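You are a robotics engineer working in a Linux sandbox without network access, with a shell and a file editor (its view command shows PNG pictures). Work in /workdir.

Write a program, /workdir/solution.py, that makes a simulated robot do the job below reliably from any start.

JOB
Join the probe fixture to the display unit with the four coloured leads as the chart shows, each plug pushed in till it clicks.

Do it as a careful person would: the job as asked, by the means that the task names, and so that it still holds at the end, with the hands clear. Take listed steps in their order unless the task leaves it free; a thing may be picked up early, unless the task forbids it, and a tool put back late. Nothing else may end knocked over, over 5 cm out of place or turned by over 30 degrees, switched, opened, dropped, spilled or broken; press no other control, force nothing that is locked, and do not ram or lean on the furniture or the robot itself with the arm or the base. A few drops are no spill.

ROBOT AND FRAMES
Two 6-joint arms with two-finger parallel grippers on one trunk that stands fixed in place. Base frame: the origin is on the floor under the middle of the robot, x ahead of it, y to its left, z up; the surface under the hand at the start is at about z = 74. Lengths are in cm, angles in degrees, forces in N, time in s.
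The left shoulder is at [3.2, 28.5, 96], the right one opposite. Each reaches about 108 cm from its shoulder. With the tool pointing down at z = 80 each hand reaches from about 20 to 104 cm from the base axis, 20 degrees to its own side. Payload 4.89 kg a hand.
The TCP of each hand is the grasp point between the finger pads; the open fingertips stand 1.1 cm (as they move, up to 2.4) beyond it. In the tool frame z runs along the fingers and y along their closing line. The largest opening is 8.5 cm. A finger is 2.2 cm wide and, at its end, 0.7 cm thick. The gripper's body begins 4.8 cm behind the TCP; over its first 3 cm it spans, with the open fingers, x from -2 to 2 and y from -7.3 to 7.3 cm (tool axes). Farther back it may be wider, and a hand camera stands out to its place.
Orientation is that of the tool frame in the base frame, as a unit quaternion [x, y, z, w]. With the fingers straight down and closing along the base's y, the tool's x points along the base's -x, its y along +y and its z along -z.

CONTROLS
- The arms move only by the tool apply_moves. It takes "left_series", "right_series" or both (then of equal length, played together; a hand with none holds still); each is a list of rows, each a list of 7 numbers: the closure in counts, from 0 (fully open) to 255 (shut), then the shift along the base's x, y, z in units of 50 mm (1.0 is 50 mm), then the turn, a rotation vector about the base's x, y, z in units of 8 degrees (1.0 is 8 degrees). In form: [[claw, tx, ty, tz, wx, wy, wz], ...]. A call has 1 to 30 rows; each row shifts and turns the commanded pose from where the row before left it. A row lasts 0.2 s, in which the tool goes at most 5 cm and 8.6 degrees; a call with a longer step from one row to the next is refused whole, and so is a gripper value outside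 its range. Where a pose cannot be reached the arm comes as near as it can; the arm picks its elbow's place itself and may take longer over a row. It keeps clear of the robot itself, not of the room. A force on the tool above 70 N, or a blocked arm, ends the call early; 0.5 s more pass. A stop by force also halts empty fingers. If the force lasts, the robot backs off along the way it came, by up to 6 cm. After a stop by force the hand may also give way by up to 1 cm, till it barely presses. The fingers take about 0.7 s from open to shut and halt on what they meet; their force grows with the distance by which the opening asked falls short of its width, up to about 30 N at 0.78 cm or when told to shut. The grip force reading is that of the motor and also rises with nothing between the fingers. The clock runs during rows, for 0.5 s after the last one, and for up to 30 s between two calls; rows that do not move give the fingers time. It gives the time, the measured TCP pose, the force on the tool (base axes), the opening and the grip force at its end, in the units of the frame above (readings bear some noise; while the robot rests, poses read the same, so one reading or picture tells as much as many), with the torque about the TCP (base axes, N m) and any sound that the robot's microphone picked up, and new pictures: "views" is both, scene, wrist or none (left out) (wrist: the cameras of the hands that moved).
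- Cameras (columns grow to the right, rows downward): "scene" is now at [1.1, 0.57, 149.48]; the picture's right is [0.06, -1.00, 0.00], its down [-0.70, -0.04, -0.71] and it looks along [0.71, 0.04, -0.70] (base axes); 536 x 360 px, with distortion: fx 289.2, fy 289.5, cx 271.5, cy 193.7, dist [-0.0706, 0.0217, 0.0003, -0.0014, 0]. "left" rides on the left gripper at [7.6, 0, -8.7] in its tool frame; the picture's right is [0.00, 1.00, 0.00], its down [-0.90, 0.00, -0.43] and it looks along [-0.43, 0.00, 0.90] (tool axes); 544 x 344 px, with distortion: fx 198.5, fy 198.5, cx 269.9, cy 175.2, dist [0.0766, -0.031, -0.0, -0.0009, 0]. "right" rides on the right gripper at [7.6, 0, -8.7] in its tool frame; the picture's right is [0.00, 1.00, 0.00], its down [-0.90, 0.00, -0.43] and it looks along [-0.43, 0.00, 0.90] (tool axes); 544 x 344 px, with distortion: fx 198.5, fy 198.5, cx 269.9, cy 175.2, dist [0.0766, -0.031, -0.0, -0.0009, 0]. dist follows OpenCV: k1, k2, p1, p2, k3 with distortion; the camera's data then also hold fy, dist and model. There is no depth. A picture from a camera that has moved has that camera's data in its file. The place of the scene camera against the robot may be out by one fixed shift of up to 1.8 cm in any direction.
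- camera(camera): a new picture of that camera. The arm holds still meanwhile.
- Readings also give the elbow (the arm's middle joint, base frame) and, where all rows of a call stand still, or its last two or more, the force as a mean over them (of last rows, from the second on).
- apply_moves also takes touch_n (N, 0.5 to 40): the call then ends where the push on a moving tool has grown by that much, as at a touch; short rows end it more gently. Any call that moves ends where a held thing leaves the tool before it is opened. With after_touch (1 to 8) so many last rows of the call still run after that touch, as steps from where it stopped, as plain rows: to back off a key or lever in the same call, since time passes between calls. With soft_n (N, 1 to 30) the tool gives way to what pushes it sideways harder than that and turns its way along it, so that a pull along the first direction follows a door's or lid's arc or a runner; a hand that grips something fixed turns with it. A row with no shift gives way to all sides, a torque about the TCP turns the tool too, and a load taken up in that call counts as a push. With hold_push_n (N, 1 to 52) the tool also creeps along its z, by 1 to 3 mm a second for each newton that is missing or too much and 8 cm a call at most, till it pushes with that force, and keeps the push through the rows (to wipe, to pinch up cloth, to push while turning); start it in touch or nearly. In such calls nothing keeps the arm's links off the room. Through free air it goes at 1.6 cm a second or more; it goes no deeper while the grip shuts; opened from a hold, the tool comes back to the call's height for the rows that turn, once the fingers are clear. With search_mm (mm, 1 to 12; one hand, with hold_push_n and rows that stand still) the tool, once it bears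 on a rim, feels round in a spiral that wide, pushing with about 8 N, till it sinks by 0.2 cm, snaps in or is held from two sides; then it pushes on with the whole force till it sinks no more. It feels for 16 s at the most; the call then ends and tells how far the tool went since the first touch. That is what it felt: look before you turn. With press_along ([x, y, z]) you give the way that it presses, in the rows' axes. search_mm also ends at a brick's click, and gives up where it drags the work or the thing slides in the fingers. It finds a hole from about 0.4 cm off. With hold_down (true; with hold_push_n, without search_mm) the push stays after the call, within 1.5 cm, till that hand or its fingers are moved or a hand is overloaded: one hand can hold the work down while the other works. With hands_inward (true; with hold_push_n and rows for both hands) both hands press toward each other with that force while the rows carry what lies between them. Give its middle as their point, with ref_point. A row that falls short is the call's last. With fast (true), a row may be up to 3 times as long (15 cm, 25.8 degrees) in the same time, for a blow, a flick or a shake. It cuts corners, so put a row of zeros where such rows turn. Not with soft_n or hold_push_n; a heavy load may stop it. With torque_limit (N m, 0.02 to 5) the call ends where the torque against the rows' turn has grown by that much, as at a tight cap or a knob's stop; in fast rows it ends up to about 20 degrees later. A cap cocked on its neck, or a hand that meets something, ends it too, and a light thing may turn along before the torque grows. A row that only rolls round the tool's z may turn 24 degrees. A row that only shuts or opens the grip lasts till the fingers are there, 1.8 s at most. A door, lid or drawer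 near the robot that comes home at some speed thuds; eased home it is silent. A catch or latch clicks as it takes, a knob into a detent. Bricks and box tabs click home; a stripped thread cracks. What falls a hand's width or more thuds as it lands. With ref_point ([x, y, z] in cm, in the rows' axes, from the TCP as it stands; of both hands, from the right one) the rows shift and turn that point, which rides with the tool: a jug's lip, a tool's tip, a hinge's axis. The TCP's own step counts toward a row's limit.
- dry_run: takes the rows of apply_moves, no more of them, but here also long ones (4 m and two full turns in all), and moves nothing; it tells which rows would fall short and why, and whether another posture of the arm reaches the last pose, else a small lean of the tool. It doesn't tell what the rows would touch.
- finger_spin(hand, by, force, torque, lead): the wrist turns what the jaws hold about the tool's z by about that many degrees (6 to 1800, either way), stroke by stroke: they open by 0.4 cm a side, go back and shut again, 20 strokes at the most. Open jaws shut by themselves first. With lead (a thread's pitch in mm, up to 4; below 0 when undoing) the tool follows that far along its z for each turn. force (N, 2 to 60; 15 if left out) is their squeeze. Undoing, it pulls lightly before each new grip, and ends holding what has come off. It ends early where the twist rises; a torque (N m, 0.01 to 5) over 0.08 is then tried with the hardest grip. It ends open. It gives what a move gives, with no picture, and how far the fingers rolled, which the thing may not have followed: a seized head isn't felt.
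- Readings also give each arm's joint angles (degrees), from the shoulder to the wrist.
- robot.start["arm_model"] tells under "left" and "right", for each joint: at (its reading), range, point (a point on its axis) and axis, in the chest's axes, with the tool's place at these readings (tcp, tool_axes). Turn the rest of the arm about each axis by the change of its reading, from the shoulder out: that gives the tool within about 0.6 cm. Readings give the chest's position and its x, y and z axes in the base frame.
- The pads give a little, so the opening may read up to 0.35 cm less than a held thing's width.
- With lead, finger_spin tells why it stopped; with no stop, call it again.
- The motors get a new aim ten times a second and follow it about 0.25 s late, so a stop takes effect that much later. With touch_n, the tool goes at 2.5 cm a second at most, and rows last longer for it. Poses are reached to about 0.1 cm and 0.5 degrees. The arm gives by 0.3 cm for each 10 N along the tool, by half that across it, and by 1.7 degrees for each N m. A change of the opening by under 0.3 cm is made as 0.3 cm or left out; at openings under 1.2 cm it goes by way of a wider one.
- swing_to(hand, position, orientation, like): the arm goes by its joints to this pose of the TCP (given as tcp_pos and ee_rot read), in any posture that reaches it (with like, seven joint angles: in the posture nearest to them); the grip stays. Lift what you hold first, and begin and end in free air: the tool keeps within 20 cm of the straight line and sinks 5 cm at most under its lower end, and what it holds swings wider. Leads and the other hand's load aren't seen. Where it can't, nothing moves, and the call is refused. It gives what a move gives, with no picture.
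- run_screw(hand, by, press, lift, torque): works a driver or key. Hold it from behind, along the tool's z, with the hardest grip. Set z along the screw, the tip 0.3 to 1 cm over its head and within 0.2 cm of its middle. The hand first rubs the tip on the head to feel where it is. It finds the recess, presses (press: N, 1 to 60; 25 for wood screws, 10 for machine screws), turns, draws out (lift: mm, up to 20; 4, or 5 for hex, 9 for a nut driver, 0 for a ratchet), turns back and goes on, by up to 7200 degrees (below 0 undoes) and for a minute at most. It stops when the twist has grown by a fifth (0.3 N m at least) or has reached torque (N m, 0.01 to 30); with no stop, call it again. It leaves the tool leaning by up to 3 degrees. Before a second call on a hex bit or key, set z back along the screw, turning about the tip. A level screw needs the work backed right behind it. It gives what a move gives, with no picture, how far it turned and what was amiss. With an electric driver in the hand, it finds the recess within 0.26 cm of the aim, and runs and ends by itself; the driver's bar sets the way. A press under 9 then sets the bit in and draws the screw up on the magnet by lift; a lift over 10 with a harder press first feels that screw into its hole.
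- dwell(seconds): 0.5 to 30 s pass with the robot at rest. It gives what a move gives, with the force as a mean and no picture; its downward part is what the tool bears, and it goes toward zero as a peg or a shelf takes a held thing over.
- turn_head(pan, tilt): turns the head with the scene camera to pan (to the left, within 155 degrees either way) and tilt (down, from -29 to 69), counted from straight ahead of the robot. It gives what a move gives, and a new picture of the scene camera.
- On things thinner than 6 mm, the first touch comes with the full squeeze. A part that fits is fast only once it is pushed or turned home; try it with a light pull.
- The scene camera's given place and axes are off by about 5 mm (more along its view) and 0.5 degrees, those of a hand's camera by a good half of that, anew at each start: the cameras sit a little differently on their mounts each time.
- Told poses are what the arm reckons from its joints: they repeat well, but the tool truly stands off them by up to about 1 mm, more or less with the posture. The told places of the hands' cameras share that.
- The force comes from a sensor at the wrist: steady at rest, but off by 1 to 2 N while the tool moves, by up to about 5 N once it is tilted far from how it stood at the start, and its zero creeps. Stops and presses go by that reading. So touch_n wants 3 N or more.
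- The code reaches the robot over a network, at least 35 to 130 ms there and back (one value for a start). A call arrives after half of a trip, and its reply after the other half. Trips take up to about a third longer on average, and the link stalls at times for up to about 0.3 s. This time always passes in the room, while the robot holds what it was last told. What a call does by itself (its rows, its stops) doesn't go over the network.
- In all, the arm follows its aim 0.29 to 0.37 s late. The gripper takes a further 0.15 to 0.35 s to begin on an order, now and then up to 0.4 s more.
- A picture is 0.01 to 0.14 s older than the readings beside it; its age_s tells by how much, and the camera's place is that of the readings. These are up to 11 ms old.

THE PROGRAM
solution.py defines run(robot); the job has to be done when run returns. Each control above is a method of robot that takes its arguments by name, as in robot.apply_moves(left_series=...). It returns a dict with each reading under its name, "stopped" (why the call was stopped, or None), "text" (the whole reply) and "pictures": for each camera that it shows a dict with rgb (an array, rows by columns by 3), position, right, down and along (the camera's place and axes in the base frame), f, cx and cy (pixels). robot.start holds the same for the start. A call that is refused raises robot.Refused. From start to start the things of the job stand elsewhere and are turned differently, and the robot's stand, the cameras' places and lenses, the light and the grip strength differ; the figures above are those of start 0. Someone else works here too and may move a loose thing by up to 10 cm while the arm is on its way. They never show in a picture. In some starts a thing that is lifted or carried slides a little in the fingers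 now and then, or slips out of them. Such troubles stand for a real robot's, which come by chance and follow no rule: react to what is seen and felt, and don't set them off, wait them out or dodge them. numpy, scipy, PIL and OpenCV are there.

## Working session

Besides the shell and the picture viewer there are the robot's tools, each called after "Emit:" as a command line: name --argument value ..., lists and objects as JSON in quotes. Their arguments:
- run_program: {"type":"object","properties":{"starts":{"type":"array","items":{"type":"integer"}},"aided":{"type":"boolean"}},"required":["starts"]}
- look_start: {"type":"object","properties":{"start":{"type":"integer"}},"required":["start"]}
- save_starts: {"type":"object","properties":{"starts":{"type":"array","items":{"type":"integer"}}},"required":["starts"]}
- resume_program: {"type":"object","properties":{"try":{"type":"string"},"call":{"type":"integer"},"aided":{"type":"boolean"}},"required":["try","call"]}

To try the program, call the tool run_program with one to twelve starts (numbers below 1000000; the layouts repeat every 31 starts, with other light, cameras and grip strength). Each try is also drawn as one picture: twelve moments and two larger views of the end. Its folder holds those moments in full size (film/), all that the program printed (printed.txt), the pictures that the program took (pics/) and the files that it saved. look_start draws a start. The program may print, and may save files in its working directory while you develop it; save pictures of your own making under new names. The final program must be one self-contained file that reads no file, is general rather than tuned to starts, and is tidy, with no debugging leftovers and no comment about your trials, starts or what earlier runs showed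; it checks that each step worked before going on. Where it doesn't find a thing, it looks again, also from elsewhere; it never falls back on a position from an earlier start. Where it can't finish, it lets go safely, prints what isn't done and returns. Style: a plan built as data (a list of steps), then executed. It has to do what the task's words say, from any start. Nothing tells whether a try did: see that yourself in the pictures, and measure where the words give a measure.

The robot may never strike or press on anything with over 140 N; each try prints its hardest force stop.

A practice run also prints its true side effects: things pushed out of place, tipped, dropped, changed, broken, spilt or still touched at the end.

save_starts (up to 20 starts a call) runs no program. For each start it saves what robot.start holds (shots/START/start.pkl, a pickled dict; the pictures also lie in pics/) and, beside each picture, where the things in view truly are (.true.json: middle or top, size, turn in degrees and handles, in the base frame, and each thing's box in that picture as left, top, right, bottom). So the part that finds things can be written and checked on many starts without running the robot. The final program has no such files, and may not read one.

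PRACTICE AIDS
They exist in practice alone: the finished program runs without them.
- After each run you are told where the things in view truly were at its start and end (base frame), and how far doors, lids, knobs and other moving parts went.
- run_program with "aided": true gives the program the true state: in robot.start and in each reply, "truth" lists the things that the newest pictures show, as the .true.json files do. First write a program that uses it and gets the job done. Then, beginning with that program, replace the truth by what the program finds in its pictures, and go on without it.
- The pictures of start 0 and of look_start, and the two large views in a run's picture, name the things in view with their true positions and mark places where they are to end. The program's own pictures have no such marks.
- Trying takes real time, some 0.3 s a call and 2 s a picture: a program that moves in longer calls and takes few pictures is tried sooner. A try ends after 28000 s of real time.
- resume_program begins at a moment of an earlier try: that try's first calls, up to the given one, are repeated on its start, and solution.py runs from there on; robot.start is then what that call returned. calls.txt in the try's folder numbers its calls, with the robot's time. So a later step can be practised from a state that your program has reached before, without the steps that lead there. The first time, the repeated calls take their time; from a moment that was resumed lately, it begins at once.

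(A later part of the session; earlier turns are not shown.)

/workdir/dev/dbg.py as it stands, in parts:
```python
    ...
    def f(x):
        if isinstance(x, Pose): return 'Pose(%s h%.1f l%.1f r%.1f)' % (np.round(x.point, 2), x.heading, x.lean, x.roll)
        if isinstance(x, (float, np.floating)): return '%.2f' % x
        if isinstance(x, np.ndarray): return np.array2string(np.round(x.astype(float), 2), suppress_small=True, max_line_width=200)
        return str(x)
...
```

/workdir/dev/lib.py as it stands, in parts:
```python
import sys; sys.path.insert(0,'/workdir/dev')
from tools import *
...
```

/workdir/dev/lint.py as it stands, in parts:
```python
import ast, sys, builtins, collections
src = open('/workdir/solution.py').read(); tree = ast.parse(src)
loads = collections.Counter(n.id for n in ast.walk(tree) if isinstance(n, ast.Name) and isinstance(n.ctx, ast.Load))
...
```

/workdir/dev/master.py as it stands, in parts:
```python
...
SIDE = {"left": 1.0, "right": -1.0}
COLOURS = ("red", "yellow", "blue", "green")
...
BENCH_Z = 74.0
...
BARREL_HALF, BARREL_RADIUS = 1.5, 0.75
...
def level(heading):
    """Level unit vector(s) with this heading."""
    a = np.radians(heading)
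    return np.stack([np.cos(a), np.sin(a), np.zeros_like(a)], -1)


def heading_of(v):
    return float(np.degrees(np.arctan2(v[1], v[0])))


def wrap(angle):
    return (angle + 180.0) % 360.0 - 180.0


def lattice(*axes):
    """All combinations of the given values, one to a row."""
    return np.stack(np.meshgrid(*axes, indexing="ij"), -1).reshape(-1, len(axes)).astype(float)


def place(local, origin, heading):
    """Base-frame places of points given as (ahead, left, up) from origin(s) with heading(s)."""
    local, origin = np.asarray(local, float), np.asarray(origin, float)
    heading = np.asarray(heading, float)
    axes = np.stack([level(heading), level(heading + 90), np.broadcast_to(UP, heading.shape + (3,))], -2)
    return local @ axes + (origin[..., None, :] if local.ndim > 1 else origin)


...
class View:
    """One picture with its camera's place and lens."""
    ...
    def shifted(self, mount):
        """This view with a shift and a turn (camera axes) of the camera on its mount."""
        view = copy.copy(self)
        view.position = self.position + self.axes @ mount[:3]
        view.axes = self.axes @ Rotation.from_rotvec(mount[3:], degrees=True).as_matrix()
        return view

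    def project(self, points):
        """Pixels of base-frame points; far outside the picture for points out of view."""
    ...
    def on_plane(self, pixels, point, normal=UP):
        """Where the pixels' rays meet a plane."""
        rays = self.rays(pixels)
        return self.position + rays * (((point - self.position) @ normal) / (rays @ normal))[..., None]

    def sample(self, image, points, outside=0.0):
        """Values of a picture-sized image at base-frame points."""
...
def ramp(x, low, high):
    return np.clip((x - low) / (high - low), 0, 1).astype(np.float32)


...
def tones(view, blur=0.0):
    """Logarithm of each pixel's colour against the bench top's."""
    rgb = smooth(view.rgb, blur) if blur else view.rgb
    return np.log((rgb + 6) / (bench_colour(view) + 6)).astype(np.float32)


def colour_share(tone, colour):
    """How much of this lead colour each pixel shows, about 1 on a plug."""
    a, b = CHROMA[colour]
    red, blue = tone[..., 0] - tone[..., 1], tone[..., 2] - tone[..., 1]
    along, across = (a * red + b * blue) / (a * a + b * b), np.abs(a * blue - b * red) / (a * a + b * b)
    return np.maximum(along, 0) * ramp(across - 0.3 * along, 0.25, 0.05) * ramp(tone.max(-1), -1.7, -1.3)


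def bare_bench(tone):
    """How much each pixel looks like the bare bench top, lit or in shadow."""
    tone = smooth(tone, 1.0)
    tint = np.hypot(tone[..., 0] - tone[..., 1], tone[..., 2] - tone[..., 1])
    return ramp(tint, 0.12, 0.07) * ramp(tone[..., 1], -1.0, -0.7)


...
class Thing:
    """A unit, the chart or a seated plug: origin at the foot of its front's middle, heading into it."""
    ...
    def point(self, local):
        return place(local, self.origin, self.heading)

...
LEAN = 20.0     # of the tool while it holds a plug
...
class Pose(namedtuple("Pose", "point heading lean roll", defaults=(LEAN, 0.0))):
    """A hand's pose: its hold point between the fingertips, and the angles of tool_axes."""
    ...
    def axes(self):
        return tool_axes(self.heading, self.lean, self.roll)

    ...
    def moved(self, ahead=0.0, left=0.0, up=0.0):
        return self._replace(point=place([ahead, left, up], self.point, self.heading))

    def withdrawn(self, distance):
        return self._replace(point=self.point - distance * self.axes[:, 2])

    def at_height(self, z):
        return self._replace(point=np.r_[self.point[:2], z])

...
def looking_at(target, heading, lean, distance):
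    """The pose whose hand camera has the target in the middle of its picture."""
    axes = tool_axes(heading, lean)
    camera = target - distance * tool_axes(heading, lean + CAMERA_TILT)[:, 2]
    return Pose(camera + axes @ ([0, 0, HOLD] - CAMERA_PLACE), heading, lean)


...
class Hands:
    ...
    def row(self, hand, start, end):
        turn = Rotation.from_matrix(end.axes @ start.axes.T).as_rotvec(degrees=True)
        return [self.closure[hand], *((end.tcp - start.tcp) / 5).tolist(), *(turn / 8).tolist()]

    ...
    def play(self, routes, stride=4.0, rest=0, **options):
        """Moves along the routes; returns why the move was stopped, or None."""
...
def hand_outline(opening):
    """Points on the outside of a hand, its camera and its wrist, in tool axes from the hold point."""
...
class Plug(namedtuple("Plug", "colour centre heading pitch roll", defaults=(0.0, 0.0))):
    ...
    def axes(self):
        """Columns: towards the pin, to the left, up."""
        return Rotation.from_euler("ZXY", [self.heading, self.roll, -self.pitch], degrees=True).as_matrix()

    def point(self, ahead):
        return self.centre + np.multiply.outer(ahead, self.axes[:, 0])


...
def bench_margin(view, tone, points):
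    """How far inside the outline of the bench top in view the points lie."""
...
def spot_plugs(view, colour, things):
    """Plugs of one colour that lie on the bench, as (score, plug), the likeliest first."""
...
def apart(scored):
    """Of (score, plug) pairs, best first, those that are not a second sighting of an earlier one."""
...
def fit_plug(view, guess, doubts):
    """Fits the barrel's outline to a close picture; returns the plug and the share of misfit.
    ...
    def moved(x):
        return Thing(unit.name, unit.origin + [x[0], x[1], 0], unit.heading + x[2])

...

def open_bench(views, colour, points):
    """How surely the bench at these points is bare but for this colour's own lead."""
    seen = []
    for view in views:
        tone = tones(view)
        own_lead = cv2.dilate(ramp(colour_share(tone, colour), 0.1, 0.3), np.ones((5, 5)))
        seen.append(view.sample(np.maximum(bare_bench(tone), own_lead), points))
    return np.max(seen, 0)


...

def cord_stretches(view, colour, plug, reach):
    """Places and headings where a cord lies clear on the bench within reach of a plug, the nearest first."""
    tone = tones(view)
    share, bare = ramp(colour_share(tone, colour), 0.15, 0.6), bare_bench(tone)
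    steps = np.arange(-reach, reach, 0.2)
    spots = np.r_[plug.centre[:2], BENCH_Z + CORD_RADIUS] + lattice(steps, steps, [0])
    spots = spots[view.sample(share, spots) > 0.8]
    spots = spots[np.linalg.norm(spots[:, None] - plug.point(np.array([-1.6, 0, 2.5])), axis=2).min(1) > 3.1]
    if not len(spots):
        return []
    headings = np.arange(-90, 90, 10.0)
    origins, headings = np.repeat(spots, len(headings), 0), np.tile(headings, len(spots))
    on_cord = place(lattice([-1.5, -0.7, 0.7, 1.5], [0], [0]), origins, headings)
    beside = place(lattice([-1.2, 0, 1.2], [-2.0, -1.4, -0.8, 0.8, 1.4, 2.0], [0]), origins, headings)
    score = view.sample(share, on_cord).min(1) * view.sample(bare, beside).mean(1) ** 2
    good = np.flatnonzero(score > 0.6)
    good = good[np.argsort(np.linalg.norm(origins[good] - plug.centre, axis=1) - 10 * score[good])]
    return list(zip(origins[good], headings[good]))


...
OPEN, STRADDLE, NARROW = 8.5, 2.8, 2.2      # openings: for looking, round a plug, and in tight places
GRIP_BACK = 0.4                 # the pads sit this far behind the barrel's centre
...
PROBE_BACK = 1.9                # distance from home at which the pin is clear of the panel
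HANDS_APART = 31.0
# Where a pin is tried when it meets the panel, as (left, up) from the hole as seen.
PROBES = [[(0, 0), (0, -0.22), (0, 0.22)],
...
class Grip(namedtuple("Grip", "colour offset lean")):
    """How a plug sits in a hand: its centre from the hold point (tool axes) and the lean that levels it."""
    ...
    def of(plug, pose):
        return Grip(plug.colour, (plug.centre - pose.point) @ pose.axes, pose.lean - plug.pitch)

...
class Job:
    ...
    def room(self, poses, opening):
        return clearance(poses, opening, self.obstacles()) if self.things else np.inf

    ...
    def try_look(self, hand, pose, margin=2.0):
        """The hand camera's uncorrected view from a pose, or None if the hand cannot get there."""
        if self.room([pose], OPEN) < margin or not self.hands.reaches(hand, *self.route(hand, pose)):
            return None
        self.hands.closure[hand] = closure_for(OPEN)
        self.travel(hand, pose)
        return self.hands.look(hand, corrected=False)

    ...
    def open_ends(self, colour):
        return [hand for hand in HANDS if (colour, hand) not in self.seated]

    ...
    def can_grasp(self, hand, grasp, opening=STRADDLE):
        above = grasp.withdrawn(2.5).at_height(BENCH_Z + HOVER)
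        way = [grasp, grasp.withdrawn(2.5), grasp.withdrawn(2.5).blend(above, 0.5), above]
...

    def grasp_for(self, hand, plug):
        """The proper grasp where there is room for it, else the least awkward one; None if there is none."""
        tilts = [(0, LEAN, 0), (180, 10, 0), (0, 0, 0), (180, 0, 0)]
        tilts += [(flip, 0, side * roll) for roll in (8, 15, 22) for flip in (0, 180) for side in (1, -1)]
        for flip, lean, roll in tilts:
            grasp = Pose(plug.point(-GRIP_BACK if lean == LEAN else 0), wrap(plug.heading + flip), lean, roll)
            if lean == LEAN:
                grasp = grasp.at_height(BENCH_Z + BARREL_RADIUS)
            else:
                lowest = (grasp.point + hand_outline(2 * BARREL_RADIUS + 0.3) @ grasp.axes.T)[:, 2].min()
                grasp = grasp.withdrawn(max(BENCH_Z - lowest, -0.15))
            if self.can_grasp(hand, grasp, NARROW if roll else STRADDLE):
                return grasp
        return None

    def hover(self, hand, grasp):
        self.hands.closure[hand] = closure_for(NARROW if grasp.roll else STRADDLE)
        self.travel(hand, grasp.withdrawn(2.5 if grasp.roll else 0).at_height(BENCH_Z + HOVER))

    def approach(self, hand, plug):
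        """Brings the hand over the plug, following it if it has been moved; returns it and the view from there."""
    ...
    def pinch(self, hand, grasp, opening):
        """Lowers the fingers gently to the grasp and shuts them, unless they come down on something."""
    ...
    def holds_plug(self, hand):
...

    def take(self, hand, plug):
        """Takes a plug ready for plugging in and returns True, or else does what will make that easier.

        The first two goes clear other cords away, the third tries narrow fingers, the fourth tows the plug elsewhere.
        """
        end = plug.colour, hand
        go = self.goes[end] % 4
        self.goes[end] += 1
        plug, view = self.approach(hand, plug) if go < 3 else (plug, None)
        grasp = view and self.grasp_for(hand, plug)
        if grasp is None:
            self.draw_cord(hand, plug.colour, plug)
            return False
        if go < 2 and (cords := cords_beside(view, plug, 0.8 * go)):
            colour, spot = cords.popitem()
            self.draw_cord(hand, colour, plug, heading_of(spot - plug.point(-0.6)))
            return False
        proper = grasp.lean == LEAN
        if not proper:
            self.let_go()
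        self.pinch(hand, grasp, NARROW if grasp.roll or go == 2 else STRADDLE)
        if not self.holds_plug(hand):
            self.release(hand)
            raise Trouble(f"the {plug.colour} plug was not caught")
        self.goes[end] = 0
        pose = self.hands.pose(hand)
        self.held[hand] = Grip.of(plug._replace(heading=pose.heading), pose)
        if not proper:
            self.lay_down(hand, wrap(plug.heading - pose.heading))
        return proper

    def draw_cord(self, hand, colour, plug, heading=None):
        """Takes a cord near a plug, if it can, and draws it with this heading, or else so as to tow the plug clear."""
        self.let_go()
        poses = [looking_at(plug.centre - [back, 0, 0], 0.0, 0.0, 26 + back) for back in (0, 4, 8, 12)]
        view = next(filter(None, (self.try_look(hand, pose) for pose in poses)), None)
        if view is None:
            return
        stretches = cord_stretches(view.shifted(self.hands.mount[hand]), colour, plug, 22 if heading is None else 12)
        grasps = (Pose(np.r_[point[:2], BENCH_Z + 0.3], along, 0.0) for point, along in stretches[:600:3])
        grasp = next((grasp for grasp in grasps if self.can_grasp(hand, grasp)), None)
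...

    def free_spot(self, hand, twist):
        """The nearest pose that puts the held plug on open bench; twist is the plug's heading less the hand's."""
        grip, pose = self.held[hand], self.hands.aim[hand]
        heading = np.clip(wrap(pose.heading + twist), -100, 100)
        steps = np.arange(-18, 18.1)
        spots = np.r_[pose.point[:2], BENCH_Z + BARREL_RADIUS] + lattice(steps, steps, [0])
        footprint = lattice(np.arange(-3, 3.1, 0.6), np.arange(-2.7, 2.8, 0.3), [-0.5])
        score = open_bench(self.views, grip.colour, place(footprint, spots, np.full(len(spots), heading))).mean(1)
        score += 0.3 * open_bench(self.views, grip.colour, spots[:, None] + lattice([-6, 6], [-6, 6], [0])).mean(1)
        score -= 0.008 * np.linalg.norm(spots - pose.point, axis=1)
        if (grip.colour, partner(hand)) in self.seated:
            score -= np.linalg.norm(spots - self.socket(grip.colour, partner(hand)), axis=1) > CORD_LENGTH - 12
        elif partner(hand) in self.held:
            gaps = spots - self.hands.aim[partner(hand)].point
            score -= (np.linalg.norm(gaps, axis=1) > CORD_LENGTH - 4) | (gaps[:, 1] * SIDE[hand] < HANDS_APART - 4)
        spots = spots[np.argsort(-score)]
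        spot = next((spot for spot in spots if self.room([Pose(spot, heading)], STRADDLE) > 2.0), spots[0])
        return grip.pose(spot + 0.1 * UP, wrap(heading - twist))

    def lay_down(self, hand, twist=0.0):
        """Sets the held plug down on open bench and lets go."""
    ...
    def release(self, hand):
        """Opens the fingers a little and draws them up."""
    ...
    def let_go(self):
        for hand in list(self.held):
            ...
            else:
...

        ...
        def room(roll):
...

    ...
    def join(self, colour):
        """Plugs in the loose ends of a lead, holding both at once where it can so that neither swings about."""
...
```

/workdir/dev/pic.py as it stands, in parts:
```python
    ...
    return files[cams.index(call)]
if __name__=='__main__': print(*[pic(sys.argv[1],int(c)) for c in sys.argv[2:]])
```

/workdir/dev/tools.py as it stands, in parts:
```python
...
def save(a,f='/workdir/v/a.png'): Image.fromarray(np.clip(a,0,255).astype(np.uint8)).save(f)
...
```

View /workdir/v/a.png

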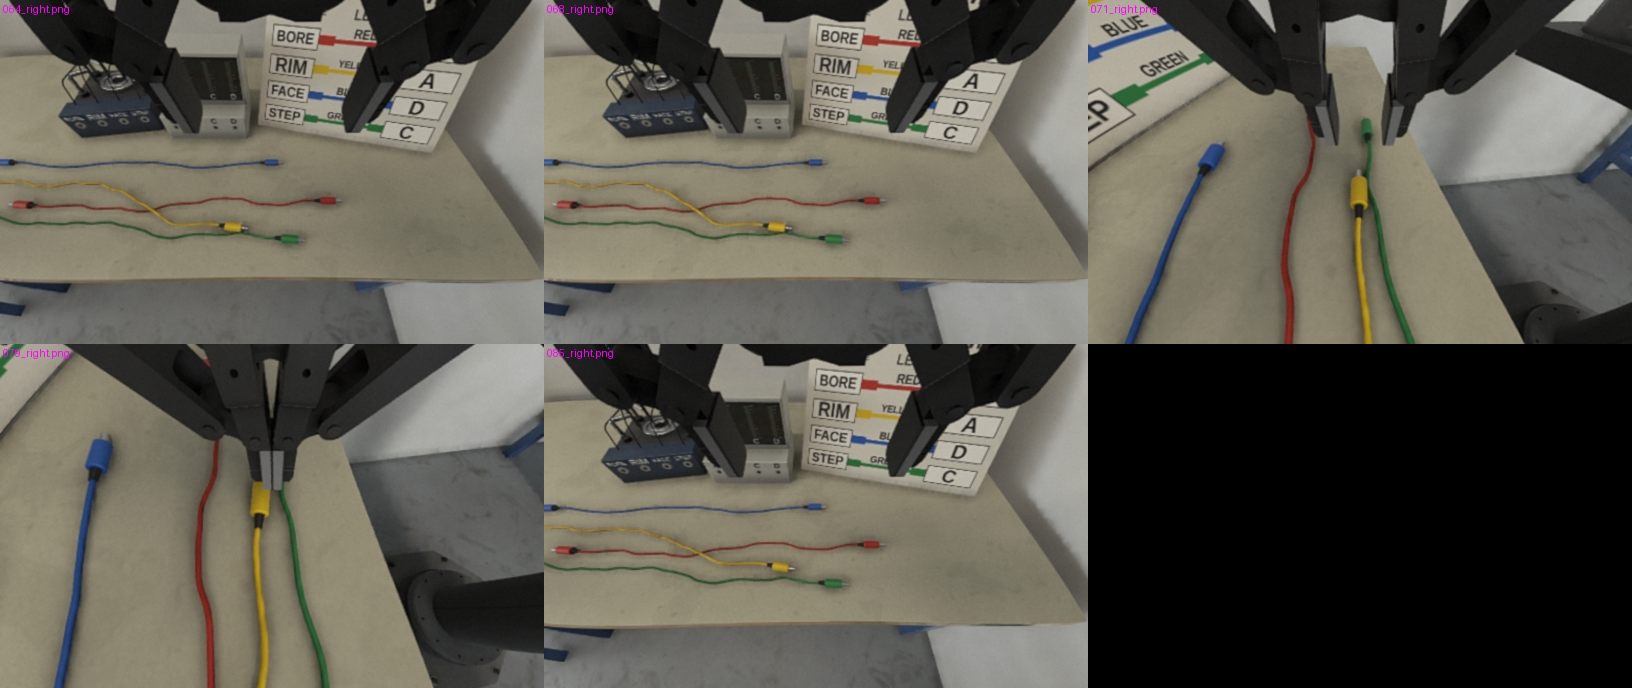

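```bash
cd /workdir && cat > dev/edit1.py <<'EOF'
s = open('/workdir/dev/final_v1.py').read()
def rep(a, b):
    global s
    assert s.count(a) == 1, (s.count(a), a)
    s = s.replace(a, b)
def between(a, b, new):
    global s
    assert s.count(a) == 1 and s.count(b) == 1, (a, b)
    s = s[:s.index(a)] + new + s[s.index(b):]

between('def open_bench(views, colour, points):', 'def cord_stretches(', '''def edge_margin(views, points):
    """How far from the bench's edge the points lie at the least."""
    return np.max([bench_margin(view, tones(view), points) for view in views], 0)


def other_leads(tone, colour):
    """How much each pixel shows of any lead but the one of this colour."""
    return ramp(np.max([colour_share(tone, other) for other in COLOURS if other != colour], 0), 0.2, 0.5)


def open_bench(views, colour, points):
    """How surely the bench at these points is bare but for this colour's own lead; below 0 on other leads."""
    free, taken = [], []
    for view in views:
        tone = tones(view)
        own_lead = cv2.dilate(ramp(colour_share(tone, colour), 0.1, 0.3), np.ones((5, 5)))
        free.append(view.sample(np.maximum(bare_bench(tone), own_lead), points))
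        taken.append(view.sample(other_leads(tone, colour), points))
    return np.max(free, 0) - 2 * np.max(taken, 0)


def cords_at(view, plug, spots):
    """The other leads that cover spots given as (ahead, left, up) from the plug: {colour: place}."""
    spots, tone = place(spots, plug.centre, plug.heading), tones(view)
    covered = {colour: view.sample(colour_share(tone, colour), spots) > 0.5
               for colour in COLOURS if colour != plug.colour}
    return {colour: spots[cover].mean(0) for colour, cover in covered.items() if cover.sum() > 8}


def cords_beside(view, plug, margin):
    """The other leads within a margin of where the fingers close on the plug."""
    along, across = np.arange(-1.7 - margin, 1.1, 0.15), np.arange(0.9, 1.55 + margin, 0.1)
    return cords_at(view, plug, lattice(along, np.r_[-across, across], [-0.3]))


def cords_across(view, plug):
    """The other leads that lie on top of the plug's barrel."""
    return cords_at(view, plug, lattice(np.arange(-1.5, 1.1, 0.15), np.arange(-0.4, 0.41, 0.1), [0.7]))


''')
rep('''"""Places and headings where a cord lies clear on the bench within reach of a plug, the nearest first."""''',
    '''"""Places and headings where a cord lies alone on the bench within reach of a plug, the nearest first."""''')
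rep('''    good = np.flatnonzero(score > 0.6)
''', '''    good = np.flatnonzero(score > 0.6)
    pinched = place(lattice([-1.2, 0, 1.2], np.arange(-1.6, 1.7, 0.2), [0]), origins[good], headings[good])
    good = good[view.sample(other_leads(tone, colour), pinched).max(1, initial=0) < 0.5] if len(good) else good
''')
rep('''HANDS_APART = 31.0
''', '''SHALLOW = 0.78                  # height of a hold point whose upright fingers pass over the cords on the bench
EDGE_ZONE = 12.0                # within this distance of the bench's edge, a loose lead is not moved towards it
HANDS_APART = 31.0
''')
between('    def grasp_for(self, hand, plug):', '    def hover(self, hand, grasp):', '''    def grasp_for(self, hand, plug, shallow=False):
        """The proper grasp where there is room for it, else the least awkward one; None if there is none."""
        tilts = ([] if shallow else [(0, LEAN, 0), (180, 10, 0)]) + [(0, 0, 0), (180, 0, 0)]
        tilts += [(flip, 0, side * roll) for roll in (8, 15, 22) for flip in (0, 180) for side in (1, -1)]
        for flip, lean, roll in tilts:
            grasp = Pose(plug.point(-GRIP_BACK if lean == LEAN else 0), wrap(plug.heading + flip), lean, roll)
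            if lean == LEAN or (shallow and not roll):
                grasp = grasp.at_height(BENCH_Z + (SHALLOW if shallow else BARREL_RADIUS))
            else:
                lowest = (grasp.point + hand_outline(2 * BARREL_RADIUS + 0.3) @ grasp.axes.T)[:, 2].min()
                grasp = grasp.withdrawn(max(BENCH_Z - lowest, -0.15))
            if self.can_grasp(hand, grasp, NARROW if roll else STRADDLE):
                return grasp
        return None

''')
between('    def take(self, hand, plug):', '    def free_spot(self, hand, twist):', '''    def take(self, hand, plug):
        """Takes a plug ready for plugging in and returns True, or else does what will make that easier.

        The first two goes heed the cords at the plug: a cord beside it calls for a shallow grasp and a better place,
        one across it for drawing the two apart. The next two use narrow fingers, the fifth tows the plug elsewhere.
        """
        end = plug.colour, hand
        go = self.goes[end] % 5
        self.goes[end] += 1
        plug, view = self.approach(hand, plug) if go < 4 else (plug, None)
        beside = cords_beside(view, plug, 0.8 * go) if view and go < 2 else {}
        across = [colour for colour in beside if colour in cords_across(view, plug)]
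        shallow = bool(beside) or go == 3
        grasp = self.grasp_for(hand, plug, shallow) if view and not across else None
        if grasp is None:
            if joined := [colour for colour in across if not self.open_ends(colour)]:
                self.draw_cord(hand, joined[0], plug, heading_of(beside[joined[0]] - plug.point(-0.6)))
            else:
                self.draw_cord(hand, plug.colour, plug)
            return False
        proper = grasp.lean == LEAN
        if not proper:
            self.let_go()
        self.pinch(hand, grasp, NARROW if grasp.roll or go >= 2 else STRADDLE)
        if not self.holds_plug(hand):
            self.release(hand)
            self.let_go()
            return False
        if not shallow:
            self.goes[end] = 0
        pose = self.hands.pose(hand)
        self.held[hand] = Grip.of(plug._replace(heading=pose.heading), pose)
        if not proper:
            self.lay_down(hand, wrap(plug.heading - pose.heading))
        return proper

    def draw_cord(self, hand, colour, plug, heading=None):
        """Takes a cord near a plug, if it can, and draws it with this heading, or else so as to tow the plug clear."""
        self.let_go()
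        poses = [looking_at(plug.centre - [back, 0, 0], 0.0, 0.0, 26 + back) for back in (0, 4, 8, 12)]
        view = next(filter(None, (self.try_look(hand, pose) for pose in poses)), None)
        if view is None:
            return
        stretches = cord_stretches(view.shifted(self.hands.mount[hand]), colour, plug, 30 if heading is None else 12)
        grasps = (Pose(np.r_[point[:2], BENCH_Z + 0.3], along, 0.0) for point, along in stretches[:600:3])
        grasp = next((grasp for grasp in grasps if self.can_grasp(hand, grasp)), None)
        if grasp is None:
            return
        if heading is None:
            near_things = self.room([grasp], STRADDLE) < 10
            heading = heading_of(level(heading_of(grasp.point - plug.centre)) + near_things * level(180.0))
        if goal := self.draw_goal(colour, grasp, heading):
            self.hover(hand, grasp)
            self.pinch(hand, grasp, STRADDLE)
            self.hands.play({hand: [grasp.moved(up=2), goal.moved(up=2), goal.moved(up=0.6)]}, stride=1.0, touch_n=6)
            self.release(hand)

    def draw_goal(self, colour, grasp, heading):
        """Where to draw a cord with about this heading, clear of the things and of the bench's edge; or None."""
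        goals = [grasp._replace(point=grasp.point + length * level(heading + turn))
                 for length in (6, 3) for turn in (0, 25, -25, 50, -50, 75, -75)]
        here, *margins = edge_margin(self.views, np.array([pose.point for pose in [grasp, *goals]]))
        least = min(here - 0.3, EDGE_ZONE if self.open_ends(colour) else 3.0)
        goals = [goal for goal, margin in zip(goals, margins) if margin >= least]
        return max(goals, key=lambda goal: min(1.0, self.room([goal], STRADDLE)), default=None)

''')
rep('''        score -= 0.008 * np.linalg.norm(spots - pose.point, axis=1)
''', '''        score -= 0.008 * np.linalg.norm(spots - pose.point, axis=1)
        score -= 0.04 * np.maximum(EDGE_ZONE - edge_margin(self.views, spots), 0)
''')
open('/workdir/dev/master.py', 'w').write(s)
EOF
python dev/edit1.py && python -m py_compile dev/master.py && cat dev/lib.py && cat > dev/t14.py <<'EOF'
import sys, json, glob, os, numpy as np
sys.path.insert(0, '/workdir/dev')
from master import *
from PIL import Image
def V(f):
    j = json.load(open(f[:-4] + '.json')); j = j.get('camera', j); j['rgb'] = np.array(Image.open(f).convert('RGB')); return View(j)
if __name__ == '__main__':
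  for d in sorted(glob.glob('/workdir/runs/019*') + glob.glob('/workdir/runs/021*') + glob.glob('/workdir/runs/018*')):
    ls = sorted(glob.glob(d + '/pics/05[0-6]_left.png'))[-1]; rs = sorted(glob.glob(d + '/pics/05[0-6]_right.png'))[-1]
    vs = [V(ls), V(rs)]
    y0 = (vs[0].position[1] + vs[1].position[1]) / 2
    out = []
    for y in (-45, -25, 0, 25, 45):
        xs = np.arange(30, 100, 0.5); m = edge_margin(vs, np.c_[xs, np.full(len(xs), y0 + y), np.full(len(xs), 74)])
        out.append('%4.1f/%4.1f' % (xs[np.argmax(m > 0)], m.max()))
    print(os.path.basename(d), *out)
EOF
python dev/t14.py
```

```text
import sys; sys.path.insert(0,'/workdir/dev')
from tools import *
for _f in sorted(glob.glob('/workdir/dev/p[0-9]_*.py'))+['/workdir/dev/dbg.py']: exec(compile(open(_f).read(),_f,'exec'))
np.set_printoptions(precision=2,suppress=True,linewidth=200)
def V(f): return View(loadpic(f))
018_start34 51.0/30.3 51.0/30.5 51.0/30.5 51.0/30.5 51.0/26.4
018_start43 50.0/30.8 52.0/29.8 54.0/28.5 56.5/27.5 56.5/25.8
018_start45 49.0/31.0 51.5/30.0 49.0/29.3 52.0/29.7 54.0/20.2
019_start16 46.0/32.9 46.0/33.0 46.0/33.0 46.0/33.0 46.0/24.3
019_start17 34.0/23.9 36.5/37.4 34.0/35.2 36.5/37.3 39.0/28.6
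019_start18 38.5/22.9 41.0/35.0 39.0/33.5 41.5/35.0 43.5/29.1
019_start19 46.0/24.2 46.0/33.0 46.0/33.0 46.5/32.5 46.5/27.8
019_start20 30.5/24.1 33.5/38.7 37.5/36.6 42.0/35.0 42.0/28.9
021_start21 56.0/27.9 56.0/27.8 56.0/27.6 56.5/27.5 56.5/27.5
021_start22 56.0/28.0 56.0/28.0 56.0/28.0 56.0/28.0 56.0/21.5
021_start23 46.0/33.0 46.0/33.0 46.0/33.0 46.0/32.8 46.0/19.9
021_start24 51.5/30.0 51.5/30.0 51.0/30.5 51.0/30.5 51.0/26.2
021_start25 50.0/30.8 51.5/29.9 49.5/29.3 52.0/29.6 54.0/20.1
021_start26 51.0/28.1 51.0/30.5 50.5/30.5 50.5/30.5 50.5/29.0
021_start27 41.0/20.1 41.0/35.5 40.5/35.0 40.5/35.5 40.5/28.3
021_start28 46.0/23.3 46.0/32.8 45.5/33.0 45.5/33.0 45.5/29.2
021_start29 41.0/29.0 41.0/35.5 34.0/35.3 36.5/37.5 38.5/29.0
021_start30 51.0/28.8 51.0/30.5 51.0/30.5 51.0/30.5 51.0/28.2
```

```bash
cd /workdir && cat > dev/t15.py <<'EOF'
from t14 import *
rows = []
for n in '018_start43 018_start45 019_start17 019_start18 019_start20 021_start25 021_start29 021_start26'.split():
    d = '/workdir/runs/' + n; row = []
    for h in ('left', 'right'):
        v = V(sorted(glob.glob(d + f'/pics/05[0-6]_{h}.png'))[-1])
        xs, ys = np.arange(75, 28, -0.25), np.arange(65, -55, -0.25)
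        g = lattice(xs, ys, [74]).reshape(len(xs), len(ys), 3)
        row.append(v.sample(v.rgb, g))
        if h == 'right': row.append(np.repeat(255 * v.sample(bare_bench(tones(v)), g)[..., None], 3, -1))
    rows.append(np.hstack(row))
Image.fromarray(np.vstack(rows).clip(0, 255).astype(np.uint8)).save('/workdir/v/a.png')
EOF
cd dev && python t15.py
```

```text
(no output)
```

View /workdir/v/a.png

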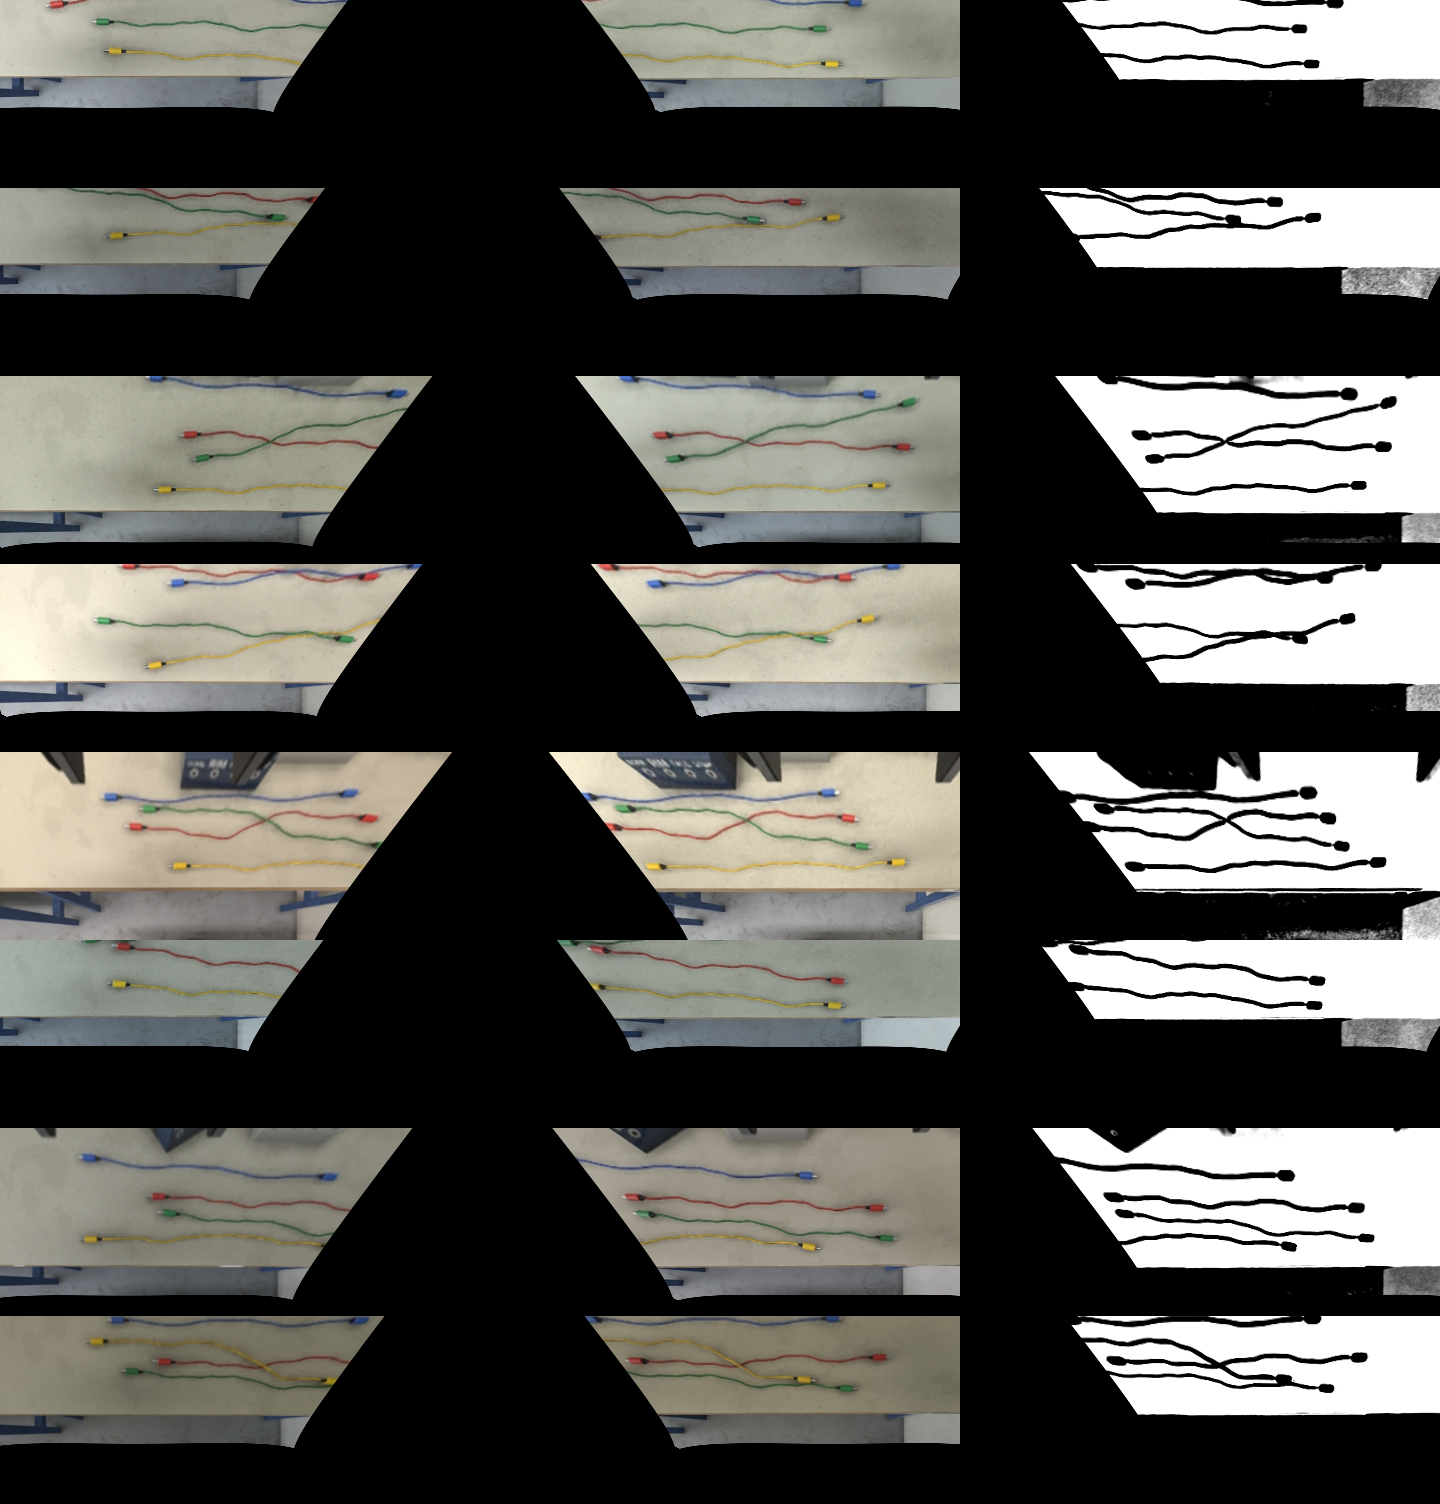

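```bash
cd /workdir && python - <<'EOF'
t = open('dev/edit1.py').read()
old = t[t.index('def edge_margin(views, points):'):t.index('def other_leads(tone, colour):')]
new = '''def edge_margin(views, points):
    """How far the points lie behind the bench's front edge: the line with bare top behind it and none before it."""
    lines = lattice(np.arange(25, 80, 0.5), [0], [BENCH_Z], np.arange(-20, 21, 2))
    band = lattice(np.arange(0.5, 4), np.arange(-45, 56, 2.5), [0])
    behind, before = (place(band * [side, 1, 1], lines[:, :3], lines[:, 3]) for side in (1, -1))
    score = 0
    for view in views:
        bare = bare_bench(tones(view))
        score += np.maximum(view.sample(bare, behind) - view.sample(bare, before, 1.0), 0).sum(1)
    edge = lines[np.argmax(score)]
    return (points - edge[:3]) @ level(edge[3])


'''
t = t.replace(old, new).replace("within this distance of the bench's edge", "within this distance of the bench's edge")
open('dev/edit1.py', 'w').write(t)
EOF
python dev/edit1.py && python dev/t14.py | sed 's#/[ 0-9.]*\( \|$\)# #g'
```

```text
018_start34 51.0 51.0 51.0 51.0 51.0 
018_start43 56.0 56.0 56.0 56.0 56.0 
018_start45 56.0 56.0 56.0 56.0 56.0 
019_start16 46.0 46.0 46.0 46.0 46.0 
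019_start17 41.5 41.5 41.5 41.5 41.5 
019_start18 46.0 46.0 46.0 46.0 46.0 
019_start19 46.0 46.0 46.0 46.0 46.0 
019_start20 41.5 41.5 41.5 41.5 41.5 
021_start21 56.0 56.0 56.0 56.0 56.0 
021_start22 56.0 56.0 56.0 56.0 56.0 
021_start23 46.0 46.0 46.0 46.0 46.0 
021_start24 51.0 51.0 51.0 51.0 51.0 
021_start25 56.0 56.0 56.0 56.0 56.0 
021_start26 51.0 51.0 51.0 51.0 51.0 
021_start27 41.0 41.0 41.0 41.0 41.0 
021_start28 46.0 46.0 46.0 46.0 46.0 
021_start29 41.0 41.0 41.0 41.0 41.0 
021_start30 51.0 51.0 51.0 51.0 51.0 
```

```bash
cd /workdir && cat > dev/t16.py <<'EOF'
from t14 import *
from PIL import ImageDraw
far = [Thing('chart', [300, 0, 74], 0)]
n = 0
for d in sorted(glob.glob('/workdir/runs/019*') + glob.glob('/workdir/runs/021*') + glob.glob('/workdir/runs/018*')):
    fs = sorted(glob.glob(d + '/pics/*t.png'), key=lambda f: int(os.path.basename(f).split('_')[0]))
    out = []
    for f in fs:
        k = int(os.path.basename(f).split('_')[0])
        if k < 56 or k > 400: continue
        v = V(f)
        if abs(v.position[2] - 74) > 19.5 or abs(v.axes[0, 2]) > 0.45: continue
        aim = v.on_plane(np.array([272., 150.]), np.array([0, 0, 74.75]))
        c = [(np.linalg.norm(p.centre - aim), s, p) for col in COLOURS for s, p in spot_plugs(v, col, far) if s > 0.7]
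        if not c: continue
        dist, s, p = min(c, key=lambda t: t[0])
        if dist > 4: continue
        fit, mis = fit_plug(v, p, (0.5, 0.5, 0.03, 8, 1)); p = (fit if mis < 0.3 else p)._replace(pitch=0.0)
        n += 1
        b0, b1, a = cords_beside(v, p, 0), cords_beside(v, p, 0.8), cords_across(v, p)
        if b1 or a: out.append(f"{k}:{p.colour} b0={','.join(b0)} b1={','.join(b1)} x={','.join(a)}")
    print(os.path.basename(d), ' | '.join(out))
print(n)
EOF
cd dev && python t16.py; cat > t17.py <<'EOF'
from t14 import *
from PIL import ImageDraw
far = [Thing('chart', [300, 0, 74], 0)]
W = Image.new('RGB', (3 * 544, 2 * 344))
for k, (f, col) in enumerate([('021_start27/pics/179_left', 'blue'), ('021_start27/pics/223_left', 'blue'), ('021_start27/pics/244_left', 'green'), ('021_start27/pics/369_left', 'green'), ('021_start28/pics/231_right', 'blue'), ('021_start26/pics/193_right', 'yellow')]):
    v = V('/workdir/runs/' + f + '.png'); pc = 'red' if '28' in f[:12] else col
    p = spot_plugs(v, pc, far)[0][1]
    st = cord_stretches(v, col, p, 30 if pc == col else 12)
    im = Image.fromarray(v.rgb.astype(np.uint8)); dr = ImageDraw.Draw(im)
    for i, (pt, h) in reversed(list(enumerate(st[:600:3]))):
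        x, y = v.project(pt); r = 4 if i == 0 else 1; dr.ellipse([x - r, y - r, x + r, y + r], fill=(255, 0, 255))
    W.paste(im.rotate(180), ((k % 3) * 544, (k // 3) * 344)); print(f, len(st))
W.save('/workdir/v/a.png')
EOF
python t17.py
```

```text
018_start34 69:yellow b0= b1=green x= | 124:red b0= b1=blue x=
018_start43 
018_start45 71:green b0=yellow b1=yellow x= | 158:blue b0= b1=red x=
019_start16 
019_start17 
019_start18 69:green b0=yellow b1=yellow x= | 158:red b0=blue b1=blue x= | 253:blue b0=red b1=red x=red | 275:blue b0= b1=red x=
019_start19 
019_start20 
021_start21 123:green b0=yellow b1=yellow x=
021_start22 70:yellow b0= b1=blue x= | 131:green b0= b1=blue x=
021_start23 69:red b0= b1=blue x= | 178:yellow b0=green b1=green x=
021_start24 
021_start25 70:blue b0= b1=green x= | 123:red b0=green b1=green x= | 146:red b0=green b1=green x= | 159:red b0=green b1=green x=
021_start26 186:yellow b0=green b1=green x=
021_start27 61:red b0=green b1=green x= | 147:blue b0= b1=green x= | 174:blue b0= b1=green x= | 196:blue b0=green b1=green x= | 240:blue b0=green b1=green x= | 262:blue b0=green b1=green x= | 283:blue b0=green b1=green x= | 310:green b0=yellow b1=yellow,blue x= | 331:green b0= b1=blue x= | 343:green b0= b1=blue x= | 387:green b0=blue b1=blue x= | 399:green b0=blue b1=blue x=
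021_start28 193:red b0=blue,green b1=blue,green x=blue | 224:red b0=blue b1=blue x=blue | 255:red b0=blue b1=blue x=blue | 318:red b0=blue b1=blue x= | 348:red b0= b1=blue x=
021_start29 
021_start30 132:yellow b0= b1=green x=
175
021_start27/pics/179_left 0
021_start27/pics/223_left 0
021_start27/pics/244_left 18
021_start27/pics/369_left 1
021_start28/pics/231_right 77
021_start26/pics/193_right 57
```

View /workdir/v/a.png

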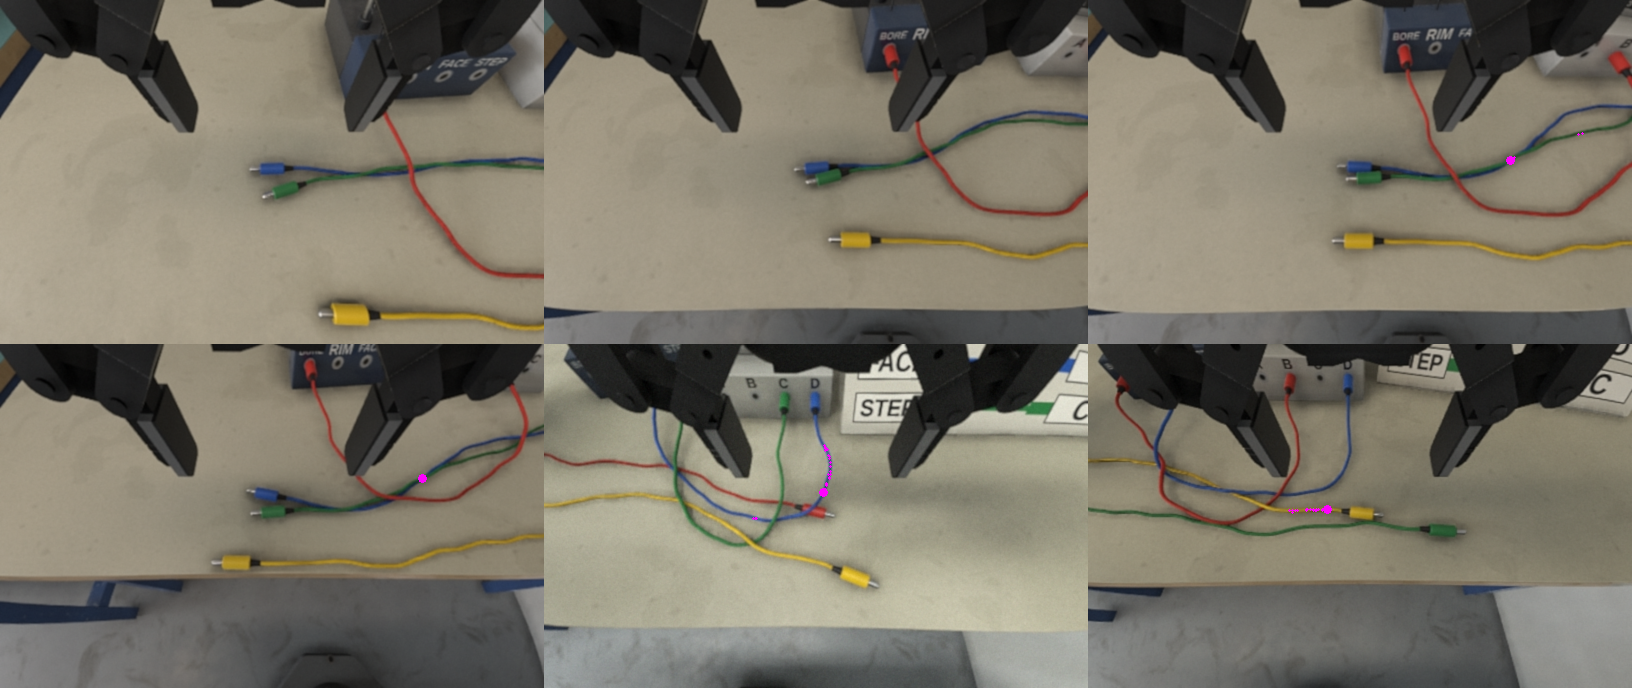

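```bash
cd /workdir && python - <<'EOF'
t = open('dev/edit1.py').read()
def rep(a, b):
    global t
    assert t.count(a) == 1, a
    t = t.replace(a, b)
rep('''    pinched = place(lattice([-1.2, 0, 1.2], np.arange(-1.6, 1.7, 0.2), [0]), origins[good], headings[good])
    good = good[view.sample(other_leads(tone, colour), pinched).max(1, initial=0) < 0.5] if len(good) else good
''', '''    if len(good):
        pinched = place(lattice(np.arange(-2.4, 2.5, 0.6), np.arange(-1.4, 1.5, 0.2), [0]), origins[good], headings[good])
        good = good[view.sample(other_leads(tone, colour), pinched).max(1) < 0.4]
'''.replace("lattice(np.arange(-2.4, 2.5, 0.6), np.arange(-1.4, 1.5, 0.2), [0]), origins[good], headings[good])", "lattice(np.arange(-2.4, 2.5, 0.6), np.arange(-1.4, 1.5, 0.2), [0]),\n                        origins[good], headings[good])"))
old = t[t.index('    def draw_cord(self, hand, colour, plug, heading=None):'):t.index('        if heading is None:\n            near_things')]
rep(old, '''    def cord_grasp(self, hand, colour, plug, reach):
        """A grasp on a cord where it lies alone, sought near the plug and then farther in; None if there is none."""
        for inward in range(0, reach, 25):
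            poses = [looking_at(plug.centre - [back, inward * SIDE[hand], 0], 0.0, 0.0, 26 + back)
                     for back in (0, 4, 8, 12)]
            if view := next(filter(None, (self.try_look(hand, pose) for pose in poses)), None):
                for point, along in cord_stretches(view.shifted(self.hands.mount[hand]), colour, plug, reach)[:600:3]:
                    grasp = Pose(np.r_[point[:2], BENCH_Z + 0.3], along, 0.0)
                    if self.can_grasp(hand, grasp):
                        return grasp
        return None

    def draw_cord(self, hand, colour, plug, heading=None):
        """Takes a cord near a plug, if it can, and draws it with this heading, or else so as to tow the plug clear."""
        self.let_go()
        grasp = self.cord_grasp(hand, colour, plug, 50 if heading is None else 12)
        if grasp is None:
            return
''')
rep("NARROW if grasp.roll or go >= 2 else STRADDLE", "NARROW if grasp.roll or shallow or go == 2 else STRADDLE")
open('dev/edit1.py', 'w').write(t)
EOF
python dev/edit1.py && awk 'length>120{print FNR": "$0}' dev/master.py; (cd dev; sed -i 's/30 if pc == col/50 if pc == col/' t17.py; python t17.py); cat dev/master.py dev/trace.py > solution.py; python -m py_compile solution.py; sed -i 's#/workdir/solution.py#/workdir/dev/master.py#' dev/lint.py; python dev/lint.py
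```

```text
021_start27/pics/179_left 0
021_start27/pics/223_left 0
021_start27/pics/244_left 35
021_start27/pics/369_left 0
021_start28/pics/231_right 68
021_start26/pics/193_right 77
unused top ['run']
```

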